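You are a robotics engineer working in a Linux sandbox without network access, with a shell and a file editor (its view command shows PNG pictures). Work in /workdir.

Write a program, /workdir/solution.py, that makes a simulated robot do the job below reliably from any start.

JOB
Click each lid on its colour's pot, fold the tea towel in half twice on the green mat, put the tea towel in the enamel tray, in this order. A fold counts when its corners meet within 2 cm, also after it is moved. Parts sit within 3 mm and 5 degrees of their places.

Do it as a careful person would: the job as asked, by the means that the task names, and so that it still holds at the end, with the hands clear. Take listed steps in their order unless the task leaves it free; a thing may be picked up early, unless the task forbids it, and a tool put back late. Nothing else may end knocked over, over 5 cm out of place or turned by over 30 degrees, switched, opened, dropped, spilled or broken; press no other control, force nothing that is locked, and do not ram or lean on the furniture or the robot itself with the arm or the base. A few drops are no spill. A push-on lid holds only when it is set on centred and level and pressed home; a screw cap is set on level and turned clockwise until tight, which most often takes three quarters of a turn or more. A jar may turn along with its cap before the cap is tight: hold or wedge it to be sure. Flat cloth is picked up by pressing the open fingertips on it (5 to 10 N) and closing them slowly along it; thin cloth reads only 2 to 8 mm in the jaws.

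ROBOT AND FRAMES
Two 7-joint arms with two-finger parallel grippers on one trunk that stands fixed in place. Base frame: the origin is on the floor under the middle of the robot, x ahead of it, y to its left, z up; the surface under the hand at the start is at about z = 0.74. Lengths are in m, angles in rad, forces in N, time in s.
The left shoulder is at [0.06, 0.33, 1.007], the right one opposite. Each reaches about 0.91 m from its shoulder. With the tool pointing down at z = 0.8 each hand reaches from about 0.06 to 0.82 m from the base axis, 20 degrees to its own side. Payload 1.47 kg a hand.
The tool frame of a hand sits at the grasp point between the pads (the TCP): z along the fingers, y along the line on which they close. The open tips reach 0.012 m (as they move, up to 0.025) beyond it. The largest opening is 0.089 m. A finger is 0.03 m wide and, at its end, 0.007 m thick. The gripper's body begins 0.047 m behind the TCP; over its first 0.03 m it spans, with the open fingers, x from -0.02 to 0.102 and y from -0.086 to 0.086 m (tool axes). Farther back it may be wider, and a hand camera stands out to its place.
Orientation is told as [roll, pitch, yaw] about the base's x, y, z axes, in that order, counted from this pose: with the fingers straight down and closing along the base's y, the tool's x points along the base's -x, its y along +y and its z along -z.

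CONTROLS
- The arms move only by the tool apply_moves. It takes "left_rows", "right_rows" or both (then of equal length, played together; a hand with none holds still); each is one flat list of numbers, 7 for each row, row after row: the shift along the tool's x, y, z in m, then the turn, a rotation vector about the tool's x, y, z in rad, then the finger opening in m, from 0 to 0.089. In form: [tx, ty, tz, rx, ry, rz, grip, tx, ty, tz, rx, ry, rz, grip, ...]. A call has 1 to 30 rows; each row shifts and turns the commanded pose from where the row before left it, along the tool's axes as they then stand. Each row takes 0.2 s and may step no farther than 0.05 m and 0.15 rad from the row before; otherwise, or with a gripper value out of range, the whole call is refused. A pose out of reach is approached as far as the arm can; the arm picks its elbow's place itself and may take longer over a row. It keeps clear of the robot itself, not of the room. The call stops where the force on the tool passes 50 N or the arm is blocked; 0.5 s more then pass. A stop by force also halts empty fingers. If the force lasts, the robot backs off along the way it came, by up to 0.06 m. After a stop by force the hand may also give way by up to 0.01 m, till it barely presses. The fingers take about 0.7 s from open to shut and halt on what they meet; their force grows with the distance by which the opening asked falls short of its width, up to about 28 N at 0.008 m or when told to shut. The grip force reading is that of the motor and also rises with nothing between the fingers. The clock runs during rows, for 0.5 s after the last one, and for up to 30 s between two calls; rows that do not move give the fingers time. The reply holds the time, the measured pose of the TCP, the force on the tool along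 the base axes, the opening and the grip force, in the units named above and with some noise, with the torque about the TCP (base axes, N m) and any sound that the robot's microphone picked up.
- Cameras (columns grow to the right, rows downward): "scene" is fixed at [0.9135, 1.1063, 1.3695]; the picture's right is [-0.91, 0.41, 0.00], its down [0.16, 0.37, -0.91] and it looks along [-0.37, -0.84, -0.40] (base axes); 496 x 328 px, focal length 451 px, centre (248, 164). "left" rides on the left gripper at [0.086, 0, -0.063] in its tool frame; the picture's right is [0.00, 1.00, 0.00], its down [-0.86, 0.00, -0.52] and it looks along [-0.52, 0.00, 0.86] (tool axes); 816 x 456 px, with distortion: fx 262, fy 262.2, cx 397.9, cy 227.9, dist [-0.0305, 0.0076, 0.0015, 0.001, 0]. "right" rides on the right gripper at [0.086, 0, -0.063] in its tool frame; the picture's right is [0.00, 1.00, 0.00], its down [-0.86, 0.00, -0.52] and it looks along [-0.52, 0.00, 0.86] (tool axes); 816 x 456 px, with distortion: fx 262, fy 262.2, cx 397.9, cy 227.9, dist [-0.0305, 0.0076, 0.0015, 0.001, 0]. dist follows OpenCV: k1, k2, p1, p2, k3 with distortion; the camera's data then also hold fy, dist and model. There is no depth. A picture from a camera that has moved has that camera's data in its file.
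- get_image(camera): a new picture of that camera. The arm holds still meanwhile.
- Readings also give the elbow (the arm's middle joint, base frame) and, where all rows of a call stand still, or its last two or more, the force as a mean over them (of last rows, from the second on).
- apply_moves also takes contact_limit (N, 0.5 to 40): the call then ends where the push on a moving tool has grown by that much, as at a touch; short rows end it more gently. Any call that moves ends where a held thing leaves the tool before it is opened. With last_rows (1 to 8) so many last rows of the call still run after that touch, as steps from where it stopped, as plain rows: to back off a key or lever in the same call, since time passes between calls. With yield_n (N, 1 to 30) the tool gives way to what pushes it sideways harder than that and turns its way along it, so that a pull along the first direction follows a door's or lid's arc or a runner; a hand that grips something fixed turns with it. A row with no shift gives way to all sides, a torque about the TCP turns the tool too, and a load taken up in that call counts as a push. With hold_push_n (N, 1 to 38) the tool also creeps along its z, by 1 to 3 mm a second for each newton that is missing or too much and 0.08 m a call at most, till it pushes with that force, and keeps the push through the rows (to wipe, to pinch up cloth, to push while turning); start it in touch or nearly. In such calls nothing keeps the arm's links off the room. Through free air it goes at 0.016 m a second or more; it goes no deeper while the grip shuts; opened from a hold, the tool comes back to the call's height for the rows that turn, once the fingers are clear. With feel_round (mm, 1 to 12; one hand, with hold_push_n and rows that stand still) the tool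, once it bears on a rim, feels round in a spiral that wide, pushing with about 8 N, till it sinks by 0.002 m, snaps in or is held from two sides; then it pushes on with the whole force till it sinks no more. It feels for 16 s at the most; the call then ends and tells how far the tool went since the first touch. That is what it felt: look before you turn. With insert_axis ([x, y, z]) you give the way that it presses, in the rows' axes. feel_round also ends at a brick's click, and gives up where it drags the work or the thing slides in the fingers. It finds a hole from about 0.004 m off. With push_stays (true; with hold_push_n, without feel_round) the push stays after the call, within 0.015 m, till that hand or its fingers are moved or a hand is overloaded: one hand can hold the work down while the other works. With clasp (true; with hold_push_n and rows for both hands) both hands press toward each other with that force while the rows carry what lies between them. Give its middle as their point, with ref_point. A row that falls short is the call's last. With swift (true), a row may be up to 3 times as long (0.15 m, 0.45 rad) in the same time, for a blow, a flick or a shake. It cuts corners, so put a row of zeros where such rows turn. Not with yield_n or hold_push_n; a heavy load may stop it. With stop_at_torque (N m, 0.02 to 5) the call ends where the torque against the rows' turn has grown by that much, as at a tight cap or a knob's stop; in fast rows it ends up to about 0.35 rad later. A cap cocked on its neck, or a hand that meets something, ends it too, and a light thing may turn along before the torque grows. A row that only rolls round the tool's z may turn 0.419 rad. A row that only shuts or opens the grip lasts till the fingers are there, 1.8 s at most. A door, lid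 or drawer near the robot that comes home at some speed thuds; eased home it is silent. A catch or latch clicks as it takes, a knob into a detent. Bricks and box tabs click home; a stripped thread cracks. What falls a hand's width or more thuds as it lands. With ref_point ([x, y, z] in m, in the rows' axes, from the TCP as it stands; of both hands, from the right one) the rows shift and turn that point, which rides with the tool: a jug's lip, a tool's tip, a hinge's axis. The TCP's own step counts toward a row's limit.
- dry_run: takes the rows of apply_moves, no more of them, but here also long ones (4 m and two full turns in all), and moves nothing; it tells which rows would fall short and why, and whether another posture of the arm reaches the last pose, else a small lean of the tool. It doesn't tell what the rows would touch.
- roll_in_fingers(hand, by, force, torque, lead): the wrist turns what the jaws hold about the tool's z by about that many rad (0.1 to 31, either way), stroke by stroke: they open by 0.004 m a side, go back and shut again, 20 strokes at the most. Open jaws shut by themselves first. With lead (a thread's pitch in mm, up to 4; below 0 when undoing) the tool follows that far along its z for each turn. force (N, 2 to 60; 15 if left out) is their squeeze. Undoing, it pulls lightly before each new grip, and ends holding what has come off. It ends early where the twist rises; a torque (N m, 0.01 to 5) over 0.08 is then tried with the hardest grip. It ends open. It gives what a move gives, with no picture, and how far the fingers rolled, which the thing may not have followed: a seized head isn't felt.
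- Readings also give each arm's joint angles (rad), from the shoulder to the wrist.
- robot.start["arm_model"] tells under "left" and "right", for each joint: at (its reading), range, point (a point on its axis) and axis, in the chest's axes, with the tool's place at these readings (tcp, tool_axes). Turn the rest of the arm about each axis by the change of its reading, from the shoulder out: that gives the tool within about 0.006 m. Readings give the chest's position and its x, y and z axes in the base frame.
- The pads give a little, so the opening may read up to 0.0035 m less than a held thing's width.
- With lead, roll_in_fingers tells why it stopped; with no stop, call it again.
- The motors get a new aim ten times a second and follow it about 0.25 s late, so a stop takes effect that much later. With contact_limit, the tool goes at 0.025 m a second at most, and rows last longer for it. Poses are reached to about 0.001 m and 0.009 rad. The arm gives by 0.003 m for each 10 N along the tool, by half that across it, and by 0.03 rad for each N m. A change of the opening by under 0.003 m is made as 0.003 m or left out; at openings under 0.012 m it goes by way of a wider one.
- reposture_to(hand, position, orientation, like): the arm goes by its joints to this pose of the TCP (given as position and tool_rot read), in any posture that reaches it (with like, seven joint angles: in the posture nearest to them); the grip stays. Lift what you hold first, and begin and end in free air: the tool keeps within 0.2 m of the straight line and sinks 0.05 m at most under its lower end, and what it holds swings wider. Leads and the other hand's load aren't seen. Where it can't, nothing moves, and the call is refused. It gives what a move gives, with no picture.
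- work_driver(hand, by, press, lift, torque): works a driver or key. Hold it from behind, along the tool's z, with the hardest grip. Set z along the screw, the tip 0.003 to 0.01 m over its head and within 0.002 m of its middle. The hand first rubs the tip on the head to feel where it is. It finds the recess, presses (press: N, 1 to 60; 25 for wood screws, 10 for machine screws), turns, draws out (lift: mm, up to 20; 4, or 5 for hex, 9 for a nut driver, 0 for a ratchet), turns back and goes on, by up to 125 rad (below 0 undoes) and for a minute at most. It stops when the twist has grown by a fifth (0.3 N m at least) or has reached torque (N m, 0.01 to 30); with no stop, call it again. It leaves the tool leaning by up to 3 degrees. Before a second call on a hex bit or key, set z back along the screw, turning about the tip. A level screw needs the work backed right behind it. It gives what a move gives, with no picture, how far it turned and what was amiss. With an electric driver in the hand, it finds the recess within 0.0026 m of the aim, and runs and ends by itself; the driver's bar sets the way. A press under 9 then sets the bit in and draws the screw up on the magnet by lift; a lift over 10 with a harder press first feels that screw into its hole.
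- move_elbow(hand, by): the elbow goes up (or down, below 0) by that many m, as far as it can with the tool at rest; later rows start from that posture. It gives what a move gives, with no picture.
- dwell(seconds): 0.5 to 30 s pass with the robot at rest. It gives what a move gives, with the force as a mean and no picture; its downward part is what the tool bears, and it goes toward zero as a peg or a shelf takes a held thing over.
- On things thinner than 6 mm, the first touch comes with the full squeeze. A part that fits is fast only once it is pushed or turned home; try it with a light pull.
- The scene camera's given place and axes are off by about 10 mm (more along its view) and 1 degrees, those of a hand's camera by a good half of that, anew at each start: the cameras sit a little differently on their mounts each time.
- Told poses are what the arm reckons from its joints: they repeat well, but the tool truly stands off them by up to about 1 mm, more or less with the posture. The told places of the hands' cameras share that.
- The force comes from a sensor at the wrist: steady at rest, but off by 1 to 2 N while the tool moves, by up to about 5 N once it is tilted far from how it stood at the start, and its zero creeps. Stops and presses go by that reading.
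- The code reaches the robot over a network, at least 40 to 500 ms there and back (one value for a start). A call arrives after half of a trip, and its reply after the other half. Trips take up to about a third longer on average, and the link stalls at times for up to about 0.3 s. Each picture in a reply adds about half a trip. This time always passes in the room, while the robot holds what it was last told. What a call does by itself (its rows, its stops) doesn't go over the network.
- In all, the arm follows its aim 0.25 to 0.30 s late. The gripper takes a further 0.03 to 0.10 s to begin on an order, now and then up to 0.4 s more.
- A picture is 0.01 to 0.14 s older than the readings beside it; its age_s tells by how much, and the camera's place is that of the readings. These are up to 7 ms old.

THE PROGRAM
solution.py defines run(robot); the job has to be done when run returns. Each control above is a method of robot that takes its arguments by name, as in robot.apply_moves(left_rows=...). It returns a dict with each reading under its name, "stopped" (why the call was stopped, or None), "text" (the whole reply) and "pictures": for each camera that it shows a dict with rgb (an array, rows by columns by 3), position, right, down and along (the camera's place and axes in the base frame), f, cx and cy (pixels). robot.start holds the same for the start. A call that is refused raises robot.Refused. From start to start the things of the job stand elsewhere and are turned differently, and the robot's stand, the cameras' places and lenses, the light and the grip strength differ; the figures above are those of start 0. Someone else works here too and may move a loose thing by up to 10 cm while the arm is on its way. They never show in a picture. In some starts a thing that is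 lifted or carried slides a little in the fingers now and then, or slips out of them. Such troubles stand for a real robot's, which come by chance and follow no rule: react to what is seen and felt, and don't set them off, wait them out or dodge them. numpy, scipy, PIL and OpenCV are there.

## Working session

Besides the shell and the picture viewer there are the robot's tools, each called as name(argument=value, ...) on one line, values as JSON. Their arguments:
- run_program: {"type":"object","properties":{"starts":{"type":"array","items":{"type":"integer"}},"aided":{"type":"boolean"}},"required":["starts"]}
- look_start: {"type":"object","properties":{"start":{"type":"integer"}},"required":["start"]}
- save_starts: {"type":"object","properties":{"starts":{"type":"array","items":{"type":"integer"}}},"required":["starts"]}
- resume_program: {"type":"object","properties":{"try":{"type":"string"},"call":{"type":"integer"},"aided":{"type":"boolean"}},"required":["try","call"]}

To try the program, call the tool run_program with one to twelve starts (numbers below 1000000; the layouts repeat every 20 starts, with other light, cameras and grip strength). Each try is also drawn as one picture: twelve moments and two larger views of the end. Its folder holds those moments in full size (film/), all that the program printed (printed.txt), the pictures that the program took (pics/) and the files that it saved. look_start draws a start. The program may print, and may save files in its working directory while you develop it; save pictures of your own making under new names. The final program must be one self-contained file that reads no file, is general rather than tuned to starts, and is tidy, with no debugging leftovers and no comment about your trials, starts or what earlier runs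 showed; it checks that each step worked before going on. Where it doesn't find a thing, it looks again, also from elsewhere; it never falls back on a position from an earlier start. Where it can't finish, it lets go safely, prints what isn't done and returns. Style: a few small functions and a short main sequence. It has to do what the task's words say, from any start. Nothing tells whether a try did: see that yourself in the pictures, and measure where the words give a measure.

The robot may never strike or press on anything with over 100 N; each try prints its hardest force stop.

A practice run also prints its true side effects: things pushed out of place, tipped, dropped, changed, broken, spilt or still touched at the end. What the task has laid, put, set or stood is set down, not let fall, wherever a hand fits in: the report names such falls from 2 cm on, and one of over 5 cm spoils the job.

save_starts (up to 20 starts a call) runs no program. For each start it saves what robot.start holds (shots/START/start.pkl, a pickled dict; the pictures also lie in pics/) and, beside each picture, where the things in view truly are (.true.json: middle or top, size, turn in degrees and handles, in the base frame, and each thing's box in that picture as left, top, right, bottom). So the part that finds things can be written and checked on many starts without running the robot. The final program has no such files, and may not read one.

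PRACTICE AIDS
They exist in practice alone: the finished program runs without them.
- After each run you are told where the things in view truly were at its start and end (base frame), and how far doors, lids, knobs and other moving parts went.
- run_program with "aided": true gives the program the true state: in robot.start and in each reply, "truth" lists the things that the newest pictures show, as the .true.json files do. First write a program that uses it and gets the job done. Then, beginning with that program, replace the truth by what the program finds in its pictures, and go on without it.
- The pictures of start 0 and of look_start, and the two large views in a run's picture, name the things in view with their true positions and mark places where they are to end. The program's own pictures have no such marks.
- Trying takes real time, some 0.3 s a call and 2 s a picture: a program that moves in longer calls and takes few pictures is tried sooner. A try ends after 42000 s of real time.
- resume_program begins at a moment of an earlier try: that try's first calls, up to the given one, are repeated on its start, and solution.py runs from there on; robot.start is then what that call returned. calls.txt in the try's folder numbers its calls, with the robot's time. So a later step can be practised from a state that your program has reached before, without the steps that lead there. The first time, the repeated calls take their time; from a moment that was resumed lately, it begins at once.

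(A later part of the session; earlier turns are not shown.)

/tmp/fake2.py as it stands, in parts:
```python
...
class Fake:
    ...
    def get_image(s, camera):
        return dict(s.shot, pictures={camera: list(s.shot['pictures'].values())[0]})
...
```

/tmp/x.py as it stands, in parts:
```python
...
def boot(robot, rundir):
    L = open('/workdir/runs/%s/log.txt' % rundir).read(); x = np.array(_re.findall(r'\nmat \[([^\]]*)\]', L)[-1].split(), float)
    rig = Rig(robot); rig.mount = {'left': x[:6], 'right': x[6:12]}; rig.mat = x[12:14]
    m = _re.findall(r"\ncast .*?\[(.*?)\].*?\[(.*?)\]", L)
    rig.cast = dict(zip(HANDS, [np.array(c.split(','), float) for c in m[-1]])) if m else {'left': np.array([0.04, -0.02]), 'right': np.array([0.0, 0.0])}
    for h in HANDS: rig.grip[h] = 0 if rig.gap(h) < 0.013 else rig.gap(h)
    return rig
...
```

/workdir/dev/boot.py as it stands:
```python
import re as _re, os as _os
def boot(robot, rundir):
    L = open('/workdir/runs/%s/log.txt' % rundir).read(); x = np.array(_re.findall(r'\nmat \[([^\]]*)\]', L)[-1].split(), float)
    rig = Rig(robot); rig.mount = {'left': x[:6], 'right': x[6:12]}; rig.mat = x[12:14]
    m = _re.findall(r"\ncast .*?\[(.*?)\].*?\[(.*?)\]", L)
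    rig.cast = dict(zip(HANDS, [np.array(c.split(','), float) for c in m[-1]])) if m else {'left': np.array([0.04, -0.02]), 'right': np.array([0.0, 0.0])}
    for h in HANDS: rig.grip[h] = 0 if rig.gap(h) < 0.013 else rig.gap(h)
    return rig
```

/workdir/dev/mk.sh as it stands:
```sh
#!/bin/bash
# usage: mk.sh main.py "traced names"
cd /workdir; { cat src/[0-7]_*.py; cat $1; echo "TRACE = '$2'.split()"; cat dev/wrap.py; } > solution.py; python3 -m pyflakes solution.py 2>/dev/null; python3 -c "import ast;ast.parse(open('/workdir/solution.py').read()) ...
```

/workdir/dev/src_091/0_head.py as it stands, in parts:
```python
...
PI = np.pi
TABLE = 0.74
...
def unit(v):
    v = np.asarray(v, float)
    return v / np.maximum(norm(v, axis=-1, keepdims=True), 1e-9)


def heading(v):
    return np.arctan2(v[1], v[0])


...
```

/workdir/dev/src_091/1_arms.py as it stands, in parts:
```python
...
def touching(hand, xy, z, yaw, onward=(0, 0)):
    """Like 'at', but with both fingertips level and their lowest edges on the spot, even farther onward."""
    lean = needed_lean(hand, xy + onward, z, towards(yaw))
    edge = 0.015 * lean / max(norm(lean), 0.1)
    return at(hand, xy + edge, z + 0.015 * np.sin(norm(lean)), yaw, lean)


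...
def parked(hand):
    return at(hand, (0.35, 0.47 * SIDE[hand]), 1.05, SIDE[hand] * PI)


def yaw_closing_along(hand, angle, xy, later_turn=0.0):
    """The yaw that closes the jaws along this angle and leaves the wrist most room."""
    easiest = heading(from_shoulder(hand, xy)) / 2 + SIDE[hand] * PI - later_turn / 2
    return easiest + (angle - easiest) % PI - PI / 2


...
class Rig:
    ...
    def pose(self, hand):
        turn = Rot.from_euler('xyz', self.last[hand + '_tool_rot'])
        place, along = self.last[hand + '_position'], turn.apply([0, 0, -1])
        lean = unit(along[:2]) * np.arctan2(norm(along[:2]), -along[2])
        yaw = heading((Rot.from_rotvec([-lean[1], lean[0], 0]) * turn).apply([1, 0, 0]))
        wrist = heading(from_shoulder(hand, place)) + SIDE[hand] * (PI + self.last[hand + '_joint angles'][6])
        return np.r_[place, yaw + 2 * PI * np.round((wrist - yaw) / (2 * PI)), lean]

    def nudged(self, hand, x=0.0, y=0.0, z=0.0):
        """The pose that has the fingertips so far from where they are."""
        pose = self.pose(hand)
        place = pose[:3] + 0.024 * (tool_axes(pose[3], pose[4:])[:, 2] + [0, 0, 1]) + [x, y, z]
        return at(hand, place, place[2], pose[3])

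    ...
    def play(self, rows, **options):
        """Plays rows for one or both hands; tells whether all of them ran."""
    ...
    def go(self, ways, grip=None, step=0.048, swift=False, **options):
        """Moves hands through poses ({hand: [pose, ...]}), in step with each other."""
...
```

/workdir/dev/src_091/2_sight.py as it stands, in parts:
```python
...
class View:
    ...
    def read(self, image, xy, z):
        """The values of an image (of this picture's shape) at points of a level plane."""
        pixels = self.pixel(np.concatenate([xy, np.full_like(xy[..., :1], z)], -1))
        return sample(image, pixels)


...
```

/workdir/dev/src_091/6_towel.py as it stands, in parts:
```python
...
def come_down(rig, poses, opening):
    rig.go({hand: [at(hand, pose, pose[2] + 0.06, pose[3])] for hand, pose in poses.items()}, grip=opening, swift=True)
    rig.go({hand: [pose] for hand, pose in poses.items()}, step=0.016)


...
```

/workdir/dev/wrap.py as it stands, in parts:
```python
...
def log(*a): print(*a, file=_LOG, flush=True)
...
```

resume_program(try="091_start260", call=351, aided=true)

```text
start 260: the program ran to its end; ended at 765 s after 40 calls; force stops 0; side effects: none; picture: runs/093_start260/film.png
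truly, at the start (base frame, m): pot lid middle [0.307, 0.208, 0.757], turned -90.0 degrees; pot lid middle [0.296, 0.409, 0.757], turned -54.0 degrees; pot lid middle [0.307, 0.147, 0.757], turned -90.0 degrees; pot lid middle [0.307, 0.27, 0.757], turned -90.0 degrees; pot lid middle [0.307, 0.332, 0.757], turned -90.0 degrees; tea towel middle [0.379, -0.346, 0.761], its own corners [[0.411, -0.306, 0.741], [0.424, -0.482, 0.745], [0.39, -0.354, 0.796], [0.311, -0.227, 0.741]], 25% lying open; green mat top [0.5, -0.22, 0.74], turned 90.0 degrees; enamel tray top [0.55, 0.27, 0.753], turned -90.0 degrees; finger paint set middle [0.385, 0.27, 0.769], turned -90.0 degrees; finger paint board middle [0.475, 0.27, 0.744], turned -90.0 degrees; enamel tray middle [0.55, 0.27, 0.761], turned -90.0 degrees
truly, at the end (base frame, m): pot lid middle [0.385, 0.383, 0.788], turned -90.0 degrees; pot lid middle [0.385, 0.327, 0.788], turned -55.0 degrees; pot lid middle [0.386, 0.271, 0.788], turned -90.0 degrees; pot lid middle [0.386, 0.215, 0.788], turned -90.0 degrees; pot lid middle [0.386, 0.159, 0.788], turned -91.0 degrees; tea towel middle [0.546, 0.292, 0.757], its own corners [[0.478, 0.392, 0.76], [0.48, 0.394, 0.755], [0.481, 0.395, 0.754], [0.483, 0.392, 0.761]], 26% lying open; green mat top [0.5, -0.22, 0.74], turned 90.0 degrees; enamel tray top [0.551, 0.27, 0.753], turned -90.0 degrees; finger paint board middle [0.476, 0.27, 0.744], turned -90.0 degrees; enamel tray middle [0.551, 0.27, 0.761], turned -90.0 degrees; finger paint set middle [0.386, 0.271, 0.769], turned -90.0 degrees; drying rack middle [0.58, 0.615, 0.754], turned -90.0 degrees
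laid         max 23 2d 12 [[474, 369, 13], [476, 372, 2], [478, 371, 1], [486, 366, 22]]
press 0.018 10 10 F[-0.5, -0.7, 10.8] z0.7823 max 23 2d 11 [[476, 368, 12], [478, 371, 3], [479, 370, 1], [487, 366, 22]]
press 0.018 25 12 F[-1.4, 0.3, 23.2] z0.7793 max 21 2d 9 [[477, 373, 10], [479, 376, 2], [480, 375, 1], [486, 373, 21]]
press 0.018 25 30 F[-2.7, -0.4, 24.9] z0.7807 max 11 2d 7 [[480, 377, 10], [483, 379, 2], [483, 379, 1], [487, 378, 11]]
later        max 11 2d 7 [[480, 377, 10], [483, 379, 2], [483, 379, 1], [487, 378, 11]]
press 0.03 25 12 F[-2.5, 0.7, 23.2] z0.7819 max 11 2d 7 [[485, 378, 10], [487, 381, 3], [488, 381, 1], [492, 380, 11]]
press 0.012 25 12 F[-2.4, 0.6, 26.2] z0.7774 max 9 2d 8 [[484, 386, 9], [487, 389, 3], [487, 389, 1], [491, 389, 9]]
press 0.018 36 20 F[-2.2, -0.9, 35.0] z0.7784 max 8 2d 5 [[478, 392, 7], [480, 394, 2], [481, 395, 1], [483, 392, 8]]
```

```bash
cd /workdir; cat /tmp/s2.py; python3 /tmp/s2.py runs/089_* runs/091_* 2>&1 | cut -c1-260 | head -60
```

```text
import glob,re,numpy as np
for d in sorted(glob.glob('/workdir/runs/089_*')+glob.glob('/workdir/runs/091_*')):
    cur=None
    for l in open(d+'/log.txt'):
        if l.startswith('> smooth '):
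            edge=int(re.search(r'\}, (-?1)',l).group(1)); cur={}; hands=re.findall(r'(left|right):',l); n=0
        elif cur is not None and l.startswith('> corner_lift'):
            y=eval(re.search(r'\), (\[.*?\]), (\[.*?\])',l).group(2))[1]; h='L' if y<0 else 'R'
        elif cur is not None and l.startswith('< corner_lift'):
            m=re.search(r'\], (\S+)\)',l); cur.setdefault(h,[]).append(round(1e3*float(m.group(1))) if m else None)
        elif l.startswith('< smooth '):
            if any(len(v)>1 or v[0] is None for v in cur.values()) or 'False' in l: print(d[-12:],'near' if edge<0 else 'far ',cur,'' if 'True' in l else 'FAIL')
            cur=None
089_start244 far  {'L': [15, 9], 'R': [3]} 
089_start244 far  {'L': [5], 'R': [14, 9, 8, 7]} FAIL
089_start244 near {'L': [2], 'R': [5, 4]} 
089_start244 near {'L': [7, 6, 5], 'R': [3]} 
089_start244 near {} FAIL
089_start244 far  {'L': [14, 8], 'R': [0]} 
089_start244 near {'L': [1], 'R': [13, 13, 11, 11]} FAIL
089_start245 near {'L': [4], 'R': [14, 13, 13, 14]} FAIL
089_start245 near {'L': [8, 4], 'R': [0]} 
089_start245 near {'L': [1], 'R': [11, 11, 12, 11]} FAIL
089_start247 near {'L': [0], 'R': [7, 4]} 
089_start247 far  {'L': [16, 8], 'R': [0]} 
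089_start249 near {'L': [4], 'R': [9, 8, 4]} 
089_start252 far  {'L': [4], 'R': [7, 6]} 
089_start253 near {'L': [0], 'R': [11, 10, 9, 10]} FAIL
089_start253 near {'L': [11, 9, 10, 8], 'R': [7, 13, 0]} FAIL
089_start253 near {'L': [-1], 'R': [9, 9, 9, 9]} FAIL
089_start253 near {'L': [9, 10, 9, 10], 'R': [4]} FAIL
089_start253 near {'L': [0], 'R': [7, 7, 8, 10]} FAIL
089_start253 near {'L': [11, 9, 10, 10], 'R': [0]} FAIL
089_start253 near {'L': [13, 12, 12, 13], 'R': [0]} FAIL
089_start253 near {'L': [0], 'R': [7, 8, 8, 9]} FAIL
089_start253 near {'L': [8, 11, 12, 13], 'R': [0]} FAIL
089_start254 near {'L': [7, 3], 'R': [0]} 
089_start254 far  {} FAIL
089_start254 far  {'L': [4], 'R': [11, 8, 8, 8]} FAIL
089_start254 near {'L': [9, 2], 'R': [1]} 
089_start254 far  {'L': [17, 16, 16], 'R': [7, 5]} FAIL
089_start254 far  {'L': [7], 'R': [8, 8, 8, 7]} FAIL
089_start254 near {'L': [10, 2], 'R': [6, 3]} 
089_start254 near {'L': [4], 'R': [6, 3]} 
089_start254 far  {'L': [None], 'R': [3]} FAIL
089_start254 near {'L': [11, 4], 'R': [0]} 
089_start258 near {'L': [2], 'R': [8, 12, 4]} 
089_start258 far  {'L': [4], 'R': [10, 6]} 
089_start258 near {'R': [6, 16, 0]} 
089_start259 near {'L': [-1], 'R': [7, 10, 13, 12]} FAIL
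091_start260 near {'L': [9, 8, 7, 8], 'R': [2]} FAIL
091_start260 near {'L': [5], 'R': [7, 8, 8, 8]} FAIL
091_start262 near {'L': [1], 'R': [6, 4]} 
091_start263 far  {'L': [15, 0], 'R': [-1]} 
091_start266 far  {'L': [13, 5], 'R': [4]} 
091_start268 near {'L': [0], 'R': [12, 12, 11, 11]} FAIL
091_start268 near {'L': [1], 'R': [10, 11, 12, 13]} FAIL
091_start268 far  {'L': [13, 13, 12, 12], 'R': [6]} FAIL
091_start268 near {} FAIL
091_start274 near {'L': [0], 'R': [8, 11, 11, 8]} FAIL
091_start274 far  {'L': [6], 'R': [24, 20, 12, 6]} 
```

```bash
cd /workdir; grep -n "smooth \|corner_lift\|^  #" runs/089_start245/log.txt | awk '/> smooth /{c++} c>=1' | cut -c1-250 | head -40; cat dev/nolid.py
```

```text
383:> smooth {left: ([0.3673, 0.0582], [0.7148, -0.6993]), right: ([0.3799, -0.3568], [0.6993, 0.7148])}, -1
384:  #251 t=474.4 real 1 l [0.3855, 0.0375, 0.8277] [-0.01, -0.0, -2.35] F[0.0, -0.5, -0.9] gap 0.0448 0.0 r [0.3994, -0.3392, 0.8278] [0.0, -0.0, 2.36] F[-0.3, -0.3, -0.1] gap 0.0448 0.0   D[292, 292, 408, 422, 527, 487] Z[11, 17, 1, 1] C[[368,59,7
385:  #252 t=475.8 real 3 l [0.388, 0.0388, 0.7691] [0.0, 0.0, -2.35] F[0.0, -0.8, -0.1] gap 0.0448 0.1 r [0.3999, -0.3367, 0.7692] [0.0, 0.0, 2.37] F[-0.3, -0.4, 0.0] gap 0.0448 0.1   D[294, 288, 408, 422, 529, 483] Z[3, 11, 1, 1] C[[366,60,743],[38
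386:  #253 t=478.6 real 14 l [0.3755, 0.0506, 0.7542] [0.01, -0.0, -2.35] F[0.9, -2.5, 5.7] gap 0.0851 2.7 r [0.3869, -0.3505, 0.7541] [-0.01, 0.0, 2.37] F[0.5, 0.5, 4.0] gap 0.0860 2.0 {'hold_push_n': 6}  D[303, 295, 420, 421, 537, 494] Z[3, 12, 1, 
387:  #254 t=479.6 real 3 l [0.3739, 0.0522, 0.7908] [0.0, -0.0, -2.34] F[-0.2, -1.0, 0.1] gap 0.0844 0.2 r [0.3859, -0.3509, 0.792] [-0.0, 0.0, 2.37] F[-0.4, -0.6, 0.0] gap 0.0851 0.0   D[303, 295, 420, 421, 537, 494] Z[3, 12, 1, 1] C[[357,66,743],[
388:  #255 t=480.9 real 1 l [0.396, 0.0304, 0.8292] [0.01, 0.0, -2.34] F[-0.2, -0.7, -0.1] gap 0.0140 0.0 r [0.4082, -0.3277, 0.8295] [0.0, 0.0, 2.37] F[-0.4, -0.7, 0.1] gap 0.0140 0.1   D[303, 295, 420, 421, 537, 494] Z[3, 12, 1, 1] C[[357,66,743],[
389:  #256 t=482.3 real 2 l [0.3959, 0.0299, 0.7692] [-0.04, -0.0, -2.35] F[0.1, -0.5, -0.1] gap 0.0140 0.0 r [0.4072, -0.3287, 0.7682] [0.04, -0.0, 2.37] F[-0.6, -0.4, 0.3] gap 0.0140 0.0   D[303, 295, 420, 421, 537, 494] Z[3, 12, 1, 1] C[[357,66,74
390:  #257 t=486.1 real 20 l [0.3718, 0.0532, 0.7552] [-0.02, -0.0, -2.35] F[0.7, -1.9, 6.2] gap 0.0864 2.9 r [0.3845, -0.3537, 0.7561] [0.03, 0.0, 2.37] F[0.3, 1.0, 5.4] gap 0.0857 2.3 {'hold_push_n': 6}  D[301, 299, 423, 421, 533, 502] Z[6, 16, 1, 
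391:  #258 t=486.9 real 3 l [0.3704, 0.0549, 0.7922] [-0.04, -0.0, -2.35] F[0.2, -0.3, 0.1] gap 0.0851 0.0 r [0.3827, -0.354, 0.7942] [0.04, 0.0, 2.37] F[-0.6, -0.5, 0.1] gap 0.0844 0.0   D[302, 300, 425, 421, 536, 502] Z[5, 16, 1, 1] C[[358,65,745],
392:  #259 shot047_left [[0.358, 0.065, 0.745], [0.374, -0.36, 0.756], [0.674, -0.368, 0.741], [0.66, 0.053, 0.741]] open 0.98 d [302, 300, 425, 421, 536, 502]
393:  #260 shot048_right [[0.358, 0.065, 0.745], [0.374, -0.36, 0.756], [0.674, -0.368, 0.741], [0.66, 0.053, 0.741]] open 0.98 d [302, 300, 425, 421, 536, 502]
394:  #261 t=488.8 real 1 l [0.4343, -0.0075, 0.7918] [-0.0, 0.0, -2.35] F[0.1, -0.6, 0.2] gap 0.0200 0.0 r [0.4451, -0.2899, 0.7939] [0.0, -0.0, 2.37] F[-0.5, -0.6, 0.0] gap 0.0203 0.1   D[302, 300, 425, 421, 536, 502] Z[5, 16, 1, 1] C[[358,65,745],
395:  #262 shot049_left [[0.358, 0.065, 0.745], [0.374, -0.36, 0.756], [0.674, -0.368, 0.741], [0.66, 0.053, 0.741]] open 0.98 d [302, 300, 425, 421, 536, 502]
396:> corner_lift (View, View), [0.3673, 0.0582], [0.7148, -0.6993], [0.5497, -0.1697]
397:< corner_lift ([0.3613, 0.0646], 0.0044)
398:  #263 shot050_right [[0.358, 0.065, 0.745], [0.374, -0.36, 0.756], [0.674, -0.368, 0.741], [0.66, 0.053, 0.741]] open 0.98 d [302, 300, 425, 421, 536, 502]
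399:> corner_lift (View, View), [0.3799, -0.3568], [0.6993, 0.7148], [0.5497, -0.1697]
400:< corner_lift ([0.364, -0.371], 0.0145)
401:  #264 t=490.5 real 1 r [0.3947, -0.3408, 0.8285] [-0.0, 0.0, 2.37] F[-0.4, -0.6, 0.1] gap 0.0144 0.0   D[302, 300, 425, 421, 536, 502] Z[5, 16, 1, 1] C[[358,65,745],[374,-360,756],[674,-368,741],[660,53,741]]
402:  #265 t=491.9 real 2 r [0.3934, -0.3408, 0.7691] [-0.0, 0.0, 2.37] F[-0.5, -0.4, 0.2] gap 0.0144 0.0   D[302, 298, 422, 421, 536, 499] Z[5, 18, 1, 1] C[[358,65,745],[376,-357,758],[674,-368,741],[660,53,741]]
403:  #266 t=497.9 real 28 r [0.3694, -0.3658, 0.7542] [-0.01, 0.0, 2.36] F[0.7, 0.5, 4.6] gap 0.0857 2.2 {'hold_push_n': 6}  D[303, 307, 430, 422, 537, 510] Z[4, 14, 1, 1] C[[355,62,744],[366,-368,754],[673,-371,741],[658,51,741]]
404:  #267 t=499.0 real 3 r [0.3687, -0.3659, 0.7922] [0.0, -0.0, 2.36] F[-0.5, -0.4, 0.0] gap 0.0848 0.1   D[303, 306, 430, 421, 537, 509] Z[4, 15, 1, 1] C[[355,62,744],[367,-368,755],[673,-371,741],[658,50,741]]
405:  #268 shot051_right [[0.355, 0.062, 0.744], [0.367, -0.368, 0.755], [0.673, -0.371, 0.741], [0.658, 0.05, 0.741]] open 1.00 d [303, 306, 430, 421, 537, 509]
406:  #269 t=500.9 real 1 r [0.4305, -0.3028, 0.792] [-0.0, 0.0, 2.37] F[-0.6, -0.3, 0.3] gap 0.0203 0.1   D[303, 306, 430, 421, 537, 509] Z[4, 15, 1, 1] C[[355,62,744],[367,-368,755],[673,-371,741],[658,50,741]]
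407:  #270 shot052_right [[0.355, 0.062, 0.744], [0.367, -0.368, 0.755], [0.673, -0.371, 0.741], [0.658, 0.05, 0.741]] open 1.00 d [303, 306, 430, 421, 537, 509]
408:> corner_lift (View, View), [0.364, -0.371], [0.6993, 0.7148], [0.5497, -0.1697]
409:< corner_lift ([0.3601, -0.3745], 0.0127)
410:  #271 t=503.2 real 2 r [0.39, -0.3439, 0.8297] [0.0, 0.01, 2.37] F[-0.3, -0.4, -0.3] gap 0.0144 0.1   D[303, 306, 430, 421, 537, 509] Z[4, 15, 1, 1] C[[355,62,744],[367,-368,755],[673,-371,741],[658,50,741]]
411:  #272 t=504.6 real 3 r [0.3877, -0.345, 0.7681] [0.0, -0.0, 2.37] F[-0.5, -0.6, -0.1] gap 0.0144 0.0   D[303, 303, 425, 421, 537, 503] Z[4, 19, 1, 1] C[[355,62,744],[370,-363,759],[673,-371,741],[658,50,741]]
412:  #273 t=510.6 real 31 r [0.3651, -0.3705, 0.7542] [-0.01, 0.0, 2.37] F[0.3, 0.8, 5.0] gap 0.0860 2.8 {'hold_push_n': 6}  D[303, 306, 429, 422, 536, 509] Z[4, 15, 1, 1] C[[349,53,744],[359,-376,755],[665,-381,741],[652,41,741]]
413:  #274 t=511.4 real 3 r [0.3633, -0.3702, 0.7919] [-0.0, -0.0, 2.36] F[-0.7, -0.6, -0.1] gap 0.0851 0.1   D[303, 305, 429, 421, 536, 508] Z[4, 15, 1, 1] C[[349,53,744],[360,-376,755],[665,-381,741],[652,40,741]]
414:  #275 shot053_right [[0.349, 0.053, 0.744], [0.36, -0.376, 0.755], [0.665, -0.381, 0.741], [0.652, 0.04, 0.741]] open 1.00 d [303, 305, 429, 421, 536, 508]
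415:  #276 t=513.1 real 1 r [0.4267, -0.3056, 0.7913] [0.0, 0.0, 2.37] F[-0.7, -0.5, -0.1] gap 0.0200 0.1   D[303, 305, 429, 421, 536, 508] Z[4, 15, 1, 1] C[[349,53,744],[360,-376,755],[665,-381,741],[652,40,741]]
416:  #277 shot054_right [[0.349, 0.053, 0.744], [0.36, -0.376, 0.755], [0.665, -0.381, 0.741], [0.652, 0.04, 0.741]] open 1.00 d [303, 305, 429, 421, 536, 508]
417:> corner_lift (View, View), [0.3601, -0.3745], [0.6993, 0.7148], [0.5497, -0.1697]
418:< corner_lift ([0.3512, -0.3831], 0.0134)
419:  #278 t=514.7 real 1 r [0.3813, -0.3524, 0.8286] [-0.0, 0.0, 2.37] F[-0.3, -0.3, 0.2] gap 0.0140 0.0   D[303, 305, 429, 421, 536, 508] Z[4, 15, 1, 1] C[[349,53,744],[360,-376,755],[665,-381,741],[652,40,741]]
420:  #279 t=516.1 real 2 r [0.382, -0.3511, 0.7694] [0.0, 0.0, 2.37] F[-0.5, -0.4, 0.2] gap 0.0140 0.1   D[303, 303, 426, 421, 536, 504] Z[4, 19, 1, 1] C[[349,53,744],[362,-373,759],[665,-381,741],[652,40,741]]
421:  #280 t=522.1 real 27 r [0.3578, -0.3771, 0.7544] [-0.01, -0.0, 2.37] F[0.0, 1.0, 4.0] gap 0.0857 1.9 {'hold_push_n': 6}  D[303, 307, 430, 421, 535, 511] Z[4, 14, 1, 1] C[[340,40,744],[346,-390,754],[653,-395,741],[643,26,741]]
422:  #281 t=522.9 real 3 r [0.3572, -0.3765, 0.7921] [-0.0, -0.0, 2.37] F[-0.5, -0.2, -0.1] gap 0.0848 0.0   D[303, 305, 429, 421, 536, 509] Z[4, 15, 1, 1] C[[340,40,744],[347,-389,755],[652,-396,741],[643,25,741]]
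import os as _os2
START = int(_os2.getcwd().split('start')[-1])
def click_lids(rig): pass
```

```bash
cd /workdir; python3 - <<'EOF'
import glob,re
for d in sorted(glob.glob('/workdir/runs/089_*')+glob.glob('/workdir/runs/091_*')):
    last=None; out=[]
    L=open(d+'/log.txt').read().split('\n')
    for i,l in enumerate(L):
        m=re.match(r'  #(\d+) t=(\S+)',l)
        if m: last=(int(m.group(1)),float(m.group(2)), re.search(r'Z\[.*?\]',l).group(0) if 'Z[' in l else '')
        if l.startswith('> smooth '): start=last
        if l.startswith('< smooth ') and 'False' in l: out.append((start,last))
    if out: print(d[-12:], out[:1])
EOF
```

```text
089_start244 [((456, 1018.7, 'Z[20, 15, 1, 5]'), (490, 1087.7, 'Z[9, 5, 1, 6]'))]
089_start245 [((249, 472.8, 'Z[11, 17, 1, 1]'), (283, 524.6, 'Z[4, 15, 1, 1]'))]
089_start253 [((145, 242.3, 'Z[1, 14, 8, 1]'), (179, 297.0, 'Z[1, 12, 8, 1]'))]
089_start254 [((263, 509.4, 'Z[1, 1, 1, 1]'), (263, 509.4, 'Z[1, 1, 1, 1]'))]
089_start259 [((217, 434.6, 'Z[1, 15, 5, 17]'), (251, 491.0, 'Z[1, 14, 6, 17]'))]
091_start260 [((154, 283.0, 'Z[1, 1, 1, 12]'), (188, 339.8, 'Z[1, 1, 3, 10]'))]
091_start268 [((201, 376.4, 'Z[1, 19, 20, 13]'), (235, 434.7, 'Z[1, 13, 19, 11]'))]
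091_start274 [((250, 444.1, 'Z[1, 1, 6, 14]'), (284, 497.1, 'Z[1, 1, 6, 14]'))]
```

```bash
cd /workdir; grep -n "^  #1[4-6][0-9] " runs/089_start253/log.txt | cut -c1-60 | head -24; sed -n 150,162p runs/089_start253/calls.txt; grep "^  #157 " runs/089_start253/log.txt; cat > dev/x3.py <<'EOF'
def corners_of(rig):
    r = rig.robot.get_image(camera='right'); return np.array([x for x in r['truth'] if x['name'] == 'tea towel'][0]['own_corners'])
def report(rig, tag):
    C = corners_of(rig); print('%-12s' % tag, np.round(1e3 * (C - [0, 0, 0.74])).astype(int).tolist()); return C
def run(robot):
    rig = boot(robot, '089_start' + _os.getcwd().split('start')[-1])
    rig.go({'left': [rig.nudged('left', z=0.1), parked('left')]}, swift=True)
    C = report(rig, 'begin')
    for k, inset, gap, force, n in ((1, 0.018, 0.02, 25, 30), (1, 0.018, 0.02, 35, 30), (1, 0.03, 0.014, 35, 30), (1, 0.012, 0.014, 35, 30), (2, 0.022, 0.014, 35, 30)):
        tip = C[k, :2]; inward = unit(unit(C[k - 1] - C[k]) + unit(C[(k + 1) % 4] - C[k]))[:2]; inward = unit(inward)
        yaw = yaw_closing_along('right', heading(inward), tip)
        come_down(rig, {'right': touching('right', tip + inset * inward, TABLE + 0.03, yaw)}, gap)
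        rig.play({'right': [[0] * 6 + [gap]] * n}, hold_push_n=force); f = rig.last['right_wrist_force']; z = rig.pose('right')[2]
        rig.go({'right': [rig.nudged('right', z=0.06)]}); C = report(rig, 'press %s %s %s %s %s F%s z%.4f' % (k, inset, gap, force, n, f, z))
EOF
cat dev/boot.py dev/x3.py > /tmp/x.py; dev/mk.sh /tmp/x.py "lower_into"
```

```text
214:  #140 t=228.1 real 22 l [0.4202, -0.0109, 1.1075] [0.01
215:  #141 t=230.0 real 9 r [0.422, -0.4028, 1.1088] [0.0, -
216:  #142 t=234.6 real 25 l [0.3944, -0.0086, 0.7749] [0.0,
217:  #143 t=237.7 real 16 l [0.3797, 0.0079, 0.7638] [-0.01
218:  #144 t=239.3 real 5 l [0.3783, 0.0085, 0.801] [0.0, -0
220:  #145 t=242.3 real 2 l [0.4012, 0.281, 1.0177] [0.01, 0
221:  #146 shot030_right [[0.404, 0.012, 0.741], [0.369, -0.
224:  #147 t=245.1 real 2 l [0.4088, -0.0026, 0.8287] [-0.0,
225:  #148 t=246.9 real 3 l [0.4103, -0.0047, 0.7693] [0.0, 
226:  #149 t=249.8 real 16 l [0.3988, 0.0091, 0.7542] [0.01,
227:  #150 t=250.8 real 3 l [0.3971, 0.0104, 0.7915] [-0.0, 
228:  #151 t=252.2 real 1 l [0.4184, -0.0141, 0.8298] [-0.0,
229:  #152 t=253.7 real 3 l [0.4191, -0.0146, 0.7687] [-0.03
230:  #153 t=257.5 real 19 l [0.3967, 0.0117, 0.7558] [-0.02
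231:  #154 t=258.4 real 3 l [0.3946, 0.0135, 0.7919] [-0.03,
232:  #155 shot031_left [[0.364, 0.016, 0.741], [0.354, -0.4
233:  #156 shot032_right [[0.364, 0.016, 0.741], [0.354, -0.
234:  #157 t=260.4 real 1 l [0.4555, -0.0535, 0.7923] [-0.01
235:  #158 shot033_left [[0.364, 0.016, 0.741], [0.354, -0.4
238:  #159 shot034_right [[0.364, 0.016, 0.741], [0.354, -0.
241:  #160 t=263.2 real 2 r [0.3775, -0.3849, 0.8294] [0.0, 
242:  #161 t=264.7 real 2 r [0.3792, -0.3845, 0.7692] [0.0, 
243:  #162 t=270.7 real 29 r [0.354, -0.409, 0.754] [-0.01, 
244:  #163 t=271.7 real 3 r [0.3533, -0.4089, 0.7921] [-0.0,
150 250.8 s apply_moves
151 252.2 s apply_moves
152 253.7 s apply_moves
153 257.5 s apply_moves
154 258.4 s apply_moves
155 258.5 s get_image
156 258.7 s get_image
157 260.4 s apply_moves
158 260.5 s get_image
159 260.8 s get_image
160 263.2 s apply_moves
161 264.7 s apply_moves
162 270.7 s apply_moves
  #157 t=260.4 real 1 l [0.4555, -0.0535, 0.7923] [-0.01, 0.0, -2.4] F[-0.1, -0.3, 0.0] gap 0.0205 0.0 r [0.4331, -0.3379, 0.7924] [0.0, -0.0, 2.31] F[-0.2, 0.5, -0.2] gap 0.0200 0.1   D[310, 305, 430, 426, 526, 528] Z[1, 12, 9, 1] C[[364,16,741],[354,-414,752],[659,-420,749],[674,6,741]]
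```

resume_program(try="089_start253", call=157, aided=true)

```text
start 253: the program ran to its end; ended at 316 s after 27 calls; force stops 0; side effects: none; picture: runs/094_start253/film.png
truly, at the start (base frame, m): pot lid middle [0.307, 0.209, 0.757], turned -90.0 degrees; pot lid middle [0.307, 0.393, 0.757], turned -90.0 degrees; pot lid middle [0.307, 0.147, 0.757], turned -90.0 degrees; pot lid middle [0.307, 0.27, 0.757], turned -90.0 degrees; pot lid middle [0.307, 0.332, 0.757], turned -90.0 degrees; tea towel middle [0.386, -0.353, 0.761], its own corners [[0.402, -0.308, 0.741], [0.438, -0.493, 0.745], [0.402, -0.431, 0.795], [0.298, -0.249, 0.741]], 24% lying open; green mat top [0.5, -0.22, 0.74], turned 90.0 degrees; enamel tray top [0.55, 0.27, 0.753], turned -90.0 degrees; finger paint set middle [0.385, 0.27, 0.769], turned -90.0 degrees; finger paint board middle [0.475, 0.27, 0.744], turned -90.0 degrees; enamel tray middle [0.55, 0.27, 0.761], turned -90.0 degrees
truly, at the end (base frame, m): pot lid middle [0.388, 0.381, 0.788], turned -90.0 degrees; pot lid middle [0.388, 0.325, 0.788], turned -90.0 degrees; pot lid middle [0.388, 0.269, 0.788], turned -90.0 degrees; pot lid middle [0.388, 0.213, 0.788], turned -90.0 degrees; pot lid middle [0.389, 0.157, 0.788], turned -90.0 degrees; tea towel middle [0.513, -0.209, 0.741], its own corners [[0.357, 0.006, 0.741], [0.359, -0.421, 0.744], [0.666, -0.422, 0.747], [0.669, 0.003, 0.741]], 99% lying open; green mat top [0.5, -0.22, 0.74], turned 90.0 degrees; enamel tray top [0.55, 0.27, 0.753], turned -90.0 degrees; finger paint set middle [0.388, 0.269, 0.769], turned -90.0 degrees; finger paint board middle [0.475, 0.27, 0.744], turned -90.0 degrees; drying rack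 middle [0.58, 0.615, 0.754], turned -90.0 degrees; pink t-shirt middle [0.749, -0.261, 0.437], its own corners (two of the hem, then the upper outer ends) [[0.661, -0.268, 0.407], [0.734, -0.257, 0.407], [0.794, -0.359, 0.406], [0.69, -0.185, 0.406]], the middle of its top edge [0.836, -0.284, 0.407], 21% lying open; enamel tray middle [0.55, 0.27, 0.761], turned -90.0 degrees
begin        [[364, 16, 1], [354, -414, 12], [659, -420, 9], [674, 6, 1]]
press 1 0.018 0.02 25 30 F[-5.4, 2.8, 24.8] z0.7665 [[364, 16, 1], [354, -414, 12], [659, -420, 9], [674, 6, 1]]
press 1 0.018 0.02 35 30 F[-2.2, 4.4, 36.0] z0.7630 [[362, 12, 1], [357, -417, 1], [660, -420, 9], [673, 5, 1]]
press 1 0.03 0.014 35 30 F[-6.4, -0.2, 36.1] z0.7657 [[357, 6, 1], [358, -420, 5], [663, -421, 9], [669, 3, 1]]
press 1 0.012 0.014 35 30 F[-6.6, 2.6, 34.9] z0.7659 [[357, 6, 1], [359, -421, 4], [663, -421, 9], [669, 3, 1]]
press 2 0.022 0.014 35 30 F[-9.1, 0.5, 34.7] z0.7666 [[357, 6, 1], [359, -421, 4], [666, -422, 7], [669, 3, 1]]
```

```bash
cd /workdir; cat > dev/x3.py <<'EOF'
def corners_of(rig):
    r = rig.robot.get_image(camera='right'); return np.array([x for x in r['truth'] if x['name'] == 'tea towel'][0]['own_corners'])
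def report(rig, tag):
    C = corners_of(rig); print('%-12s' % tag, np.round(1e3 * (C - [0, 0, 0.74])).astype(int).tolist()); return C
def run(robot):
    rig = boot(robot, '089_start253')
    v = int(_os.getcwd().split('/')[-1][:3]) % 3
    rig.go({'left': [rig.nudged('left', z=0.1), parked('left')]}, swift=True)
    C = report(rig, 'begin')
    inset, gap, turn = ((0.023, 0.03, 0), (0.018, 0.02, 0), (0.016, 0.014, PI / 2))[v]
    for k in (1, 2, 1, 2):
        if C[k, 2] < 0.744: continue
        tip = C[k, :2]; inward = unit(unit(C[k - 1] - C[k]) + unit(C[(k + 1) % 4] - C[k]))[:2]; inward = unit(inward)
        yaw = yaw_closing_along('right', heading(inward) + turn, tip)
        come_down(rig, {'right': touching('right', tip + inset * inward, TABLE + 0.03, yaw)}, gap)
        rig.play({'right': [[0] * 6 + [gap]] * 18}, hold_push_n=37); f = rig.last['right_wrist_force']; z = rig.pose('right')[2]
        rig.go({'right': [rig.nudged('right', z=0.06)]}); C = report(rig, 'press %s %s %s %.1f F%s z%.4f' % (k, inset, gap, turn, f, z))
EOF
cat dev/boot.py dev/x3.py > /tmp/x.py; dev/mk.sh /tmp/x.py "lower_into"
```

```text
(no output)
```

resume_program(try="089_start253", call=157, aided=true)

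```text
start 253: the program ran to its end; ended at 299 s after 22 calls; force stops 0; side effects: none; picture: runs/095_start253/film.png
truly, at the start (base frame, m): pot lid middle [0.307, 0.209, 0.757], turned -90.0 degrees; pot lid middle [0.307, 0.393, 0.757], turned -90.0 degrees; pot lid middle [0.307, 0.147, 0.757], turned -90.0 degrees; pot lid middle [0.307, 0.27, 0.757], turned -90.0 degrees; pot lid middle [0.307, 0.332, 0.757], turned -90.0 degrees; tea towel middle [0.386, -0.353, 0.761], its own corners [[0.402, -0.308, 0.741], [0.438, -0.493, 0.745], [0.402, -0.431, 0.795], [0.298, -0.249, 0.741]], 24% lying open; green mat top [0.5, -0.22, 0.74], turned 90.0 degrees; enamel tray top [0.55, 0.27, 0.753], turned -90.0 degrees; finger paint set middle [0.385, 0.27, 0.769], turned -90.0 degrees; finger paint board middle [0.475, 0.27, 0.744], turned -90.0 degrees; enamel tray middle [0.55, 0.27, 0.761], turned -90.0 degrees
truly, at the end (base frame, m): pot lid middle [0.388, 0.381, 0.788], turned -90.0 degrees; pot lid middle [0.388, 0.325, 0.788], turned -90.0 degrees; pot lid middle [0.388, 0.269, 0.788], turned -90.0 degrees; pot lid middle [0.388, 0.213, 0.788], turned -90.0 degrees; pot lid middle [0.389, 0.157, 0.788], turned -90.0 degrees; tea towel middle [0.516, -0.203, 0.741], its own corners [[0.364, 0.015, 0.741], [0.359, -0.415, 0.751], [0.666, -0.421, 0.748], [0.674, 0.006, 0.741]], 99% lying open; green mat top [0.5, -0.22, 0.74], turned 90.0 degrees; finger paint set middle [0.388, 0.269, 0.769], turned -90.0 degrees; finger paint board middle [0.475, 0.27, 0.744], turned -90.0 degrees; drying rack middle [0.58, 0.615, 0.754], turned -90.0 degrees; pink t-shirt middle [0.749, -0.261, 0.437], its own corners (two of the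 hem, then the upper outer ends) [[0.661, -0.268, 0.407], [0.734, -0.257, 0.407], [0.794, -0.359, 0.406], [0.69, -0.185, 0.406]], the middle of its top edge [0.836, -0.284, 0.407], 21% lying open; enamel tray middle [0.55, 0.27, 0.761], turned -90.0 degrees
begin        [[364, 16, 1], [354, -414, 12], [659, -420, 9], [674, 6, 1]]
press 1 0.016 0.014 1.6 F[-8.7, 1.0, 37.2] z0.7665 [[364, 16, 1], [355, -414, 12], [659, -420, 9], [674, 6, 1]]
press 2 0.016 0.014 1.6 F[-9.2, 1.8, 36.9] z0.7666 [[364, 16, 1], [355, -414, 12], [663, -421, 8], [674, 6, 1]]
press 1 0.016 0.014 1.6 F[-9.4, 1.4, 37.0] z0.7665 [[364, 16, 1], [356, -414, 11], [663, -421, 8], [674, 6, 1]]
press 2 0.016 0.014 1.6 F[-9.1, 1.8, 37.4] z0.7668 [[364, 15, 1], [359, -415, 11], [666, -421, 8], [674, 6, 1]]
```

resume_program(try="089_start253", call=157, aided=true)

```text
start 253: the program ran to its end; ended at 301 s after 22 calls; force stops 0; side effects: paint towel is still touched; picture: runs/096_start253/film.png
truly, at the start (base frame, m): pot lid middle [0.307, 0.209, 0.757], turned -90.0 degrees; pot lid middle [0.307, 0.393, 0.757], turned -90.0 degrees; pot lid middle [0.307, 0.147, 0.757], turned -90.0 degrees; pot lid middle [0.307, 0.27, 0.757], turned -90.0 degrees; pot lid middle [0.307, 0.332, 0.757], turned -90.0 degrees; tea towel middle [0.386, -0.353, 0.761], its own corners [[0.402, -0.308, 0.741], [0.438, -0.493, 0.745], [0.402, -0.431, 0.795], [0.298, -0.249, 0.741]], 24% lying open; green mat top [0.5, -0.22, 0.74], turned 90.0 degrees; enamel tray top [0.55, 0.27, 0.753], turned -90.0 degrees; finger paint set middle [0.385, 0.27, 0.769], turned -90.0 degrees; finger paint board middle [0.475, 0.27, 0.744], turned -90.0 degrees; enamel tray middle [0.55,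 0.27, 0.761], turned -90.0 degrees
truly, at the end (base frame, m): pot lid middle [0.388, 0.381, 0.788], turned -90.0 degrees; pot lid middle [0.388, 0.325, 0.788], turned -90.0 degrees; pot lid middle [0.388, 0.269, 0.788], turned -90.0 degrees; pot lid middle [0.388, 0.213, 0.788], turned -90.0 degrees; pot lid middle [0.389, 0.157, 0.788], turned -90.0 degrees; tea towel middle [0.532, -0.25, 0.741], its own corners [[0.367, -0.042, 0.741], [0.399, -0.463, 0.751], [0.684, -0.459, 0.749], [0.676, -0.032, 0.741]], 97% lying open; green mat top [0.5, -0.22, 0.74], turned 90.0 degrees; finger paint set middle [0.388, 0.269, 0.769], turned -90.0 degrees; pink t-shirt middle [0.749, -0.261, 0.437], its own corners (two of the hem, then the upper outer ends) [[0.661, -0.268, 0.407], [0.734, -0.257, 0.407], [0.794, -0.359, 0.406], [0.69, -0.185, 0.406]], the middle of its top edge [0.836, -0.284, 0.407], 21% lying open; finger paint board middle [0.475, 0.27, 0.744], turned -90.0 degrees; drying rack middle [0.58, 0.615, 0.754], turned -90.0 degrees; enamel tray middle [0.55, 0.27, 0.761], turned -90.0 degrees
begin        [[364, 16, 1], [354, -414, 12], [659, -420, 9], [674, 6, 1]]
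press 1 0.023 0.03 0.0 F[-4.5, 7.5, 43.6] z0.7209 [[358, 6, 1], [363, -419, 10], [656, -427, 8], [667, -3, 1]]
press 2 0.023 0.03 0.0 F[-2.8, 2.9, 33.8] z0.7209 [[363, -14, 1], [382, -439, 11], [673, -437, 7], [672, -13, 1]]
press 1 0.023 0.03 0.0 F[-3.5, 5.9, 37.5] z0.7209 [[359, -22, 1], [385, -437, 8], [670, -445, 6], [669, -19, 1]]
press 2 0.023 0.03 0.0 F[-0.2, -2.6, 30.2] z0.7209 [[367, -42, 1], [399, -463, 11], [684, -459, 9], [676, -32, 1]]
```

resume_program(try="089_start253", call=157, aided=true)

```text
start 253: the program ran to its end; ended at 289 s after 17 calls; force stops 0; side effects: none; picture: runs/097_start253/film.png
truly, at the start (base frame, m): pot lid middle [0.307, 0.209, 0.757], turned -90.0 degrees; pot lid middle [0.307, 0.393, 0.757], turned -90.0 degrees; pot lid middle [0.307, 0.147, 0.757], turned -90.0 degrees; pot lid middle [0.307, 0.27, 0.757], turned -90.0 degrees; pot lid middle [0.307, 0.332, 0.757], turned -90.0 degrees; tea towel middle [0.386, -0.353, 0.761], its own corners [[0.402, -0.308, 0.741], [0.438, -0.493, 0.745], [0.402, -0.431, 0.795], [0.298, -0.249, 0.741]], 24% lying open; green mat top [0.5, -0.22, 0.74], turned 90.0 degrees; enamel tray top [0.55, 0.27, 0.753], turned -90.0 degrees; finger paint set middle [0.385, 0.27, 0.769], turned -90.0 degrees; finger paint board middle [0.475, 0.27, 0.744], turned -90.0 degrees; enamel tray middle [0.55, 0.27, 0.761], turned -90.0 degrees
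truly, at the end (base frame, m): pot lid middle [0.388, 0.381, 0.788], turned -90.0 degrees; pot lid middle [0.388, 0.325, 0.788], turned -90.0 degrees; pot lid middle [0.388, 0.269, 0.788], turned -90.0 degrees; pot lid middle [0.388, 0.213, 0.788], turned -90.0 degrees; pot lid middle [0.389, 0.157, 0.788], turned -90.0 degrees; tea towel middle [0.523, -0.215, 0.741], its own corners [[0.365, -0.002, 0.741], [0.373, -0.429, 0.743], [0.672, -0.426, 0.746], [0.674, -0.001, 0.741]], 99% lying open; green mat top [0.5, -0.22, 0.74], turned 90.0 degrees; finger paint set middle [0.388, 0.269, 0.769], turned -90.0 degrees; finger paint board middle [0.475, 0.27, 0.744], turned -90.0 degrees; drying rack middle [0.58, 0.615, 0.754], turned -90.0 degrees; pink t-shirt middle [0.749, -0.261, 0.437], its own corners (two of the hem, then the upper outer ends) [[0.661, -0.268, 0.407], [0.734, -0.257, 0.407], [0.794, -0.359, 0.406], [0.69, -0.185, 0.406]], the middle of its top edge [0.836, -0.284, 0.407], 21% lying open; enamel tray middle [0.55, 0.27, 0.761], turned -90.0 degrees
begin        [[364, 16, 1], [354, -414, 12], [659, -420, 9], [674, 6, 1]]
press 1 0.018 0.02 0.0 F[-3.6, 3.2, 37.7] z0.7630 [[361, 12, 1], [355, -416, 3], [660, -420, 9], [673, 5, 1]]
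press 2 0.018 0.02 0.0 F[-3.9, -0.8, 38.1] z0.7616 [[365, -2, 1], [373, -429, 3], [667, -425, 6], [674, -1, 1]]
press 2 0.018 0.02 0.0 F[-9.0, 1.2, 37.1] z0.7666 [[365, -2, 1], [373, -429, 3], [672, -426, 6], [674, -1, 1]]
```

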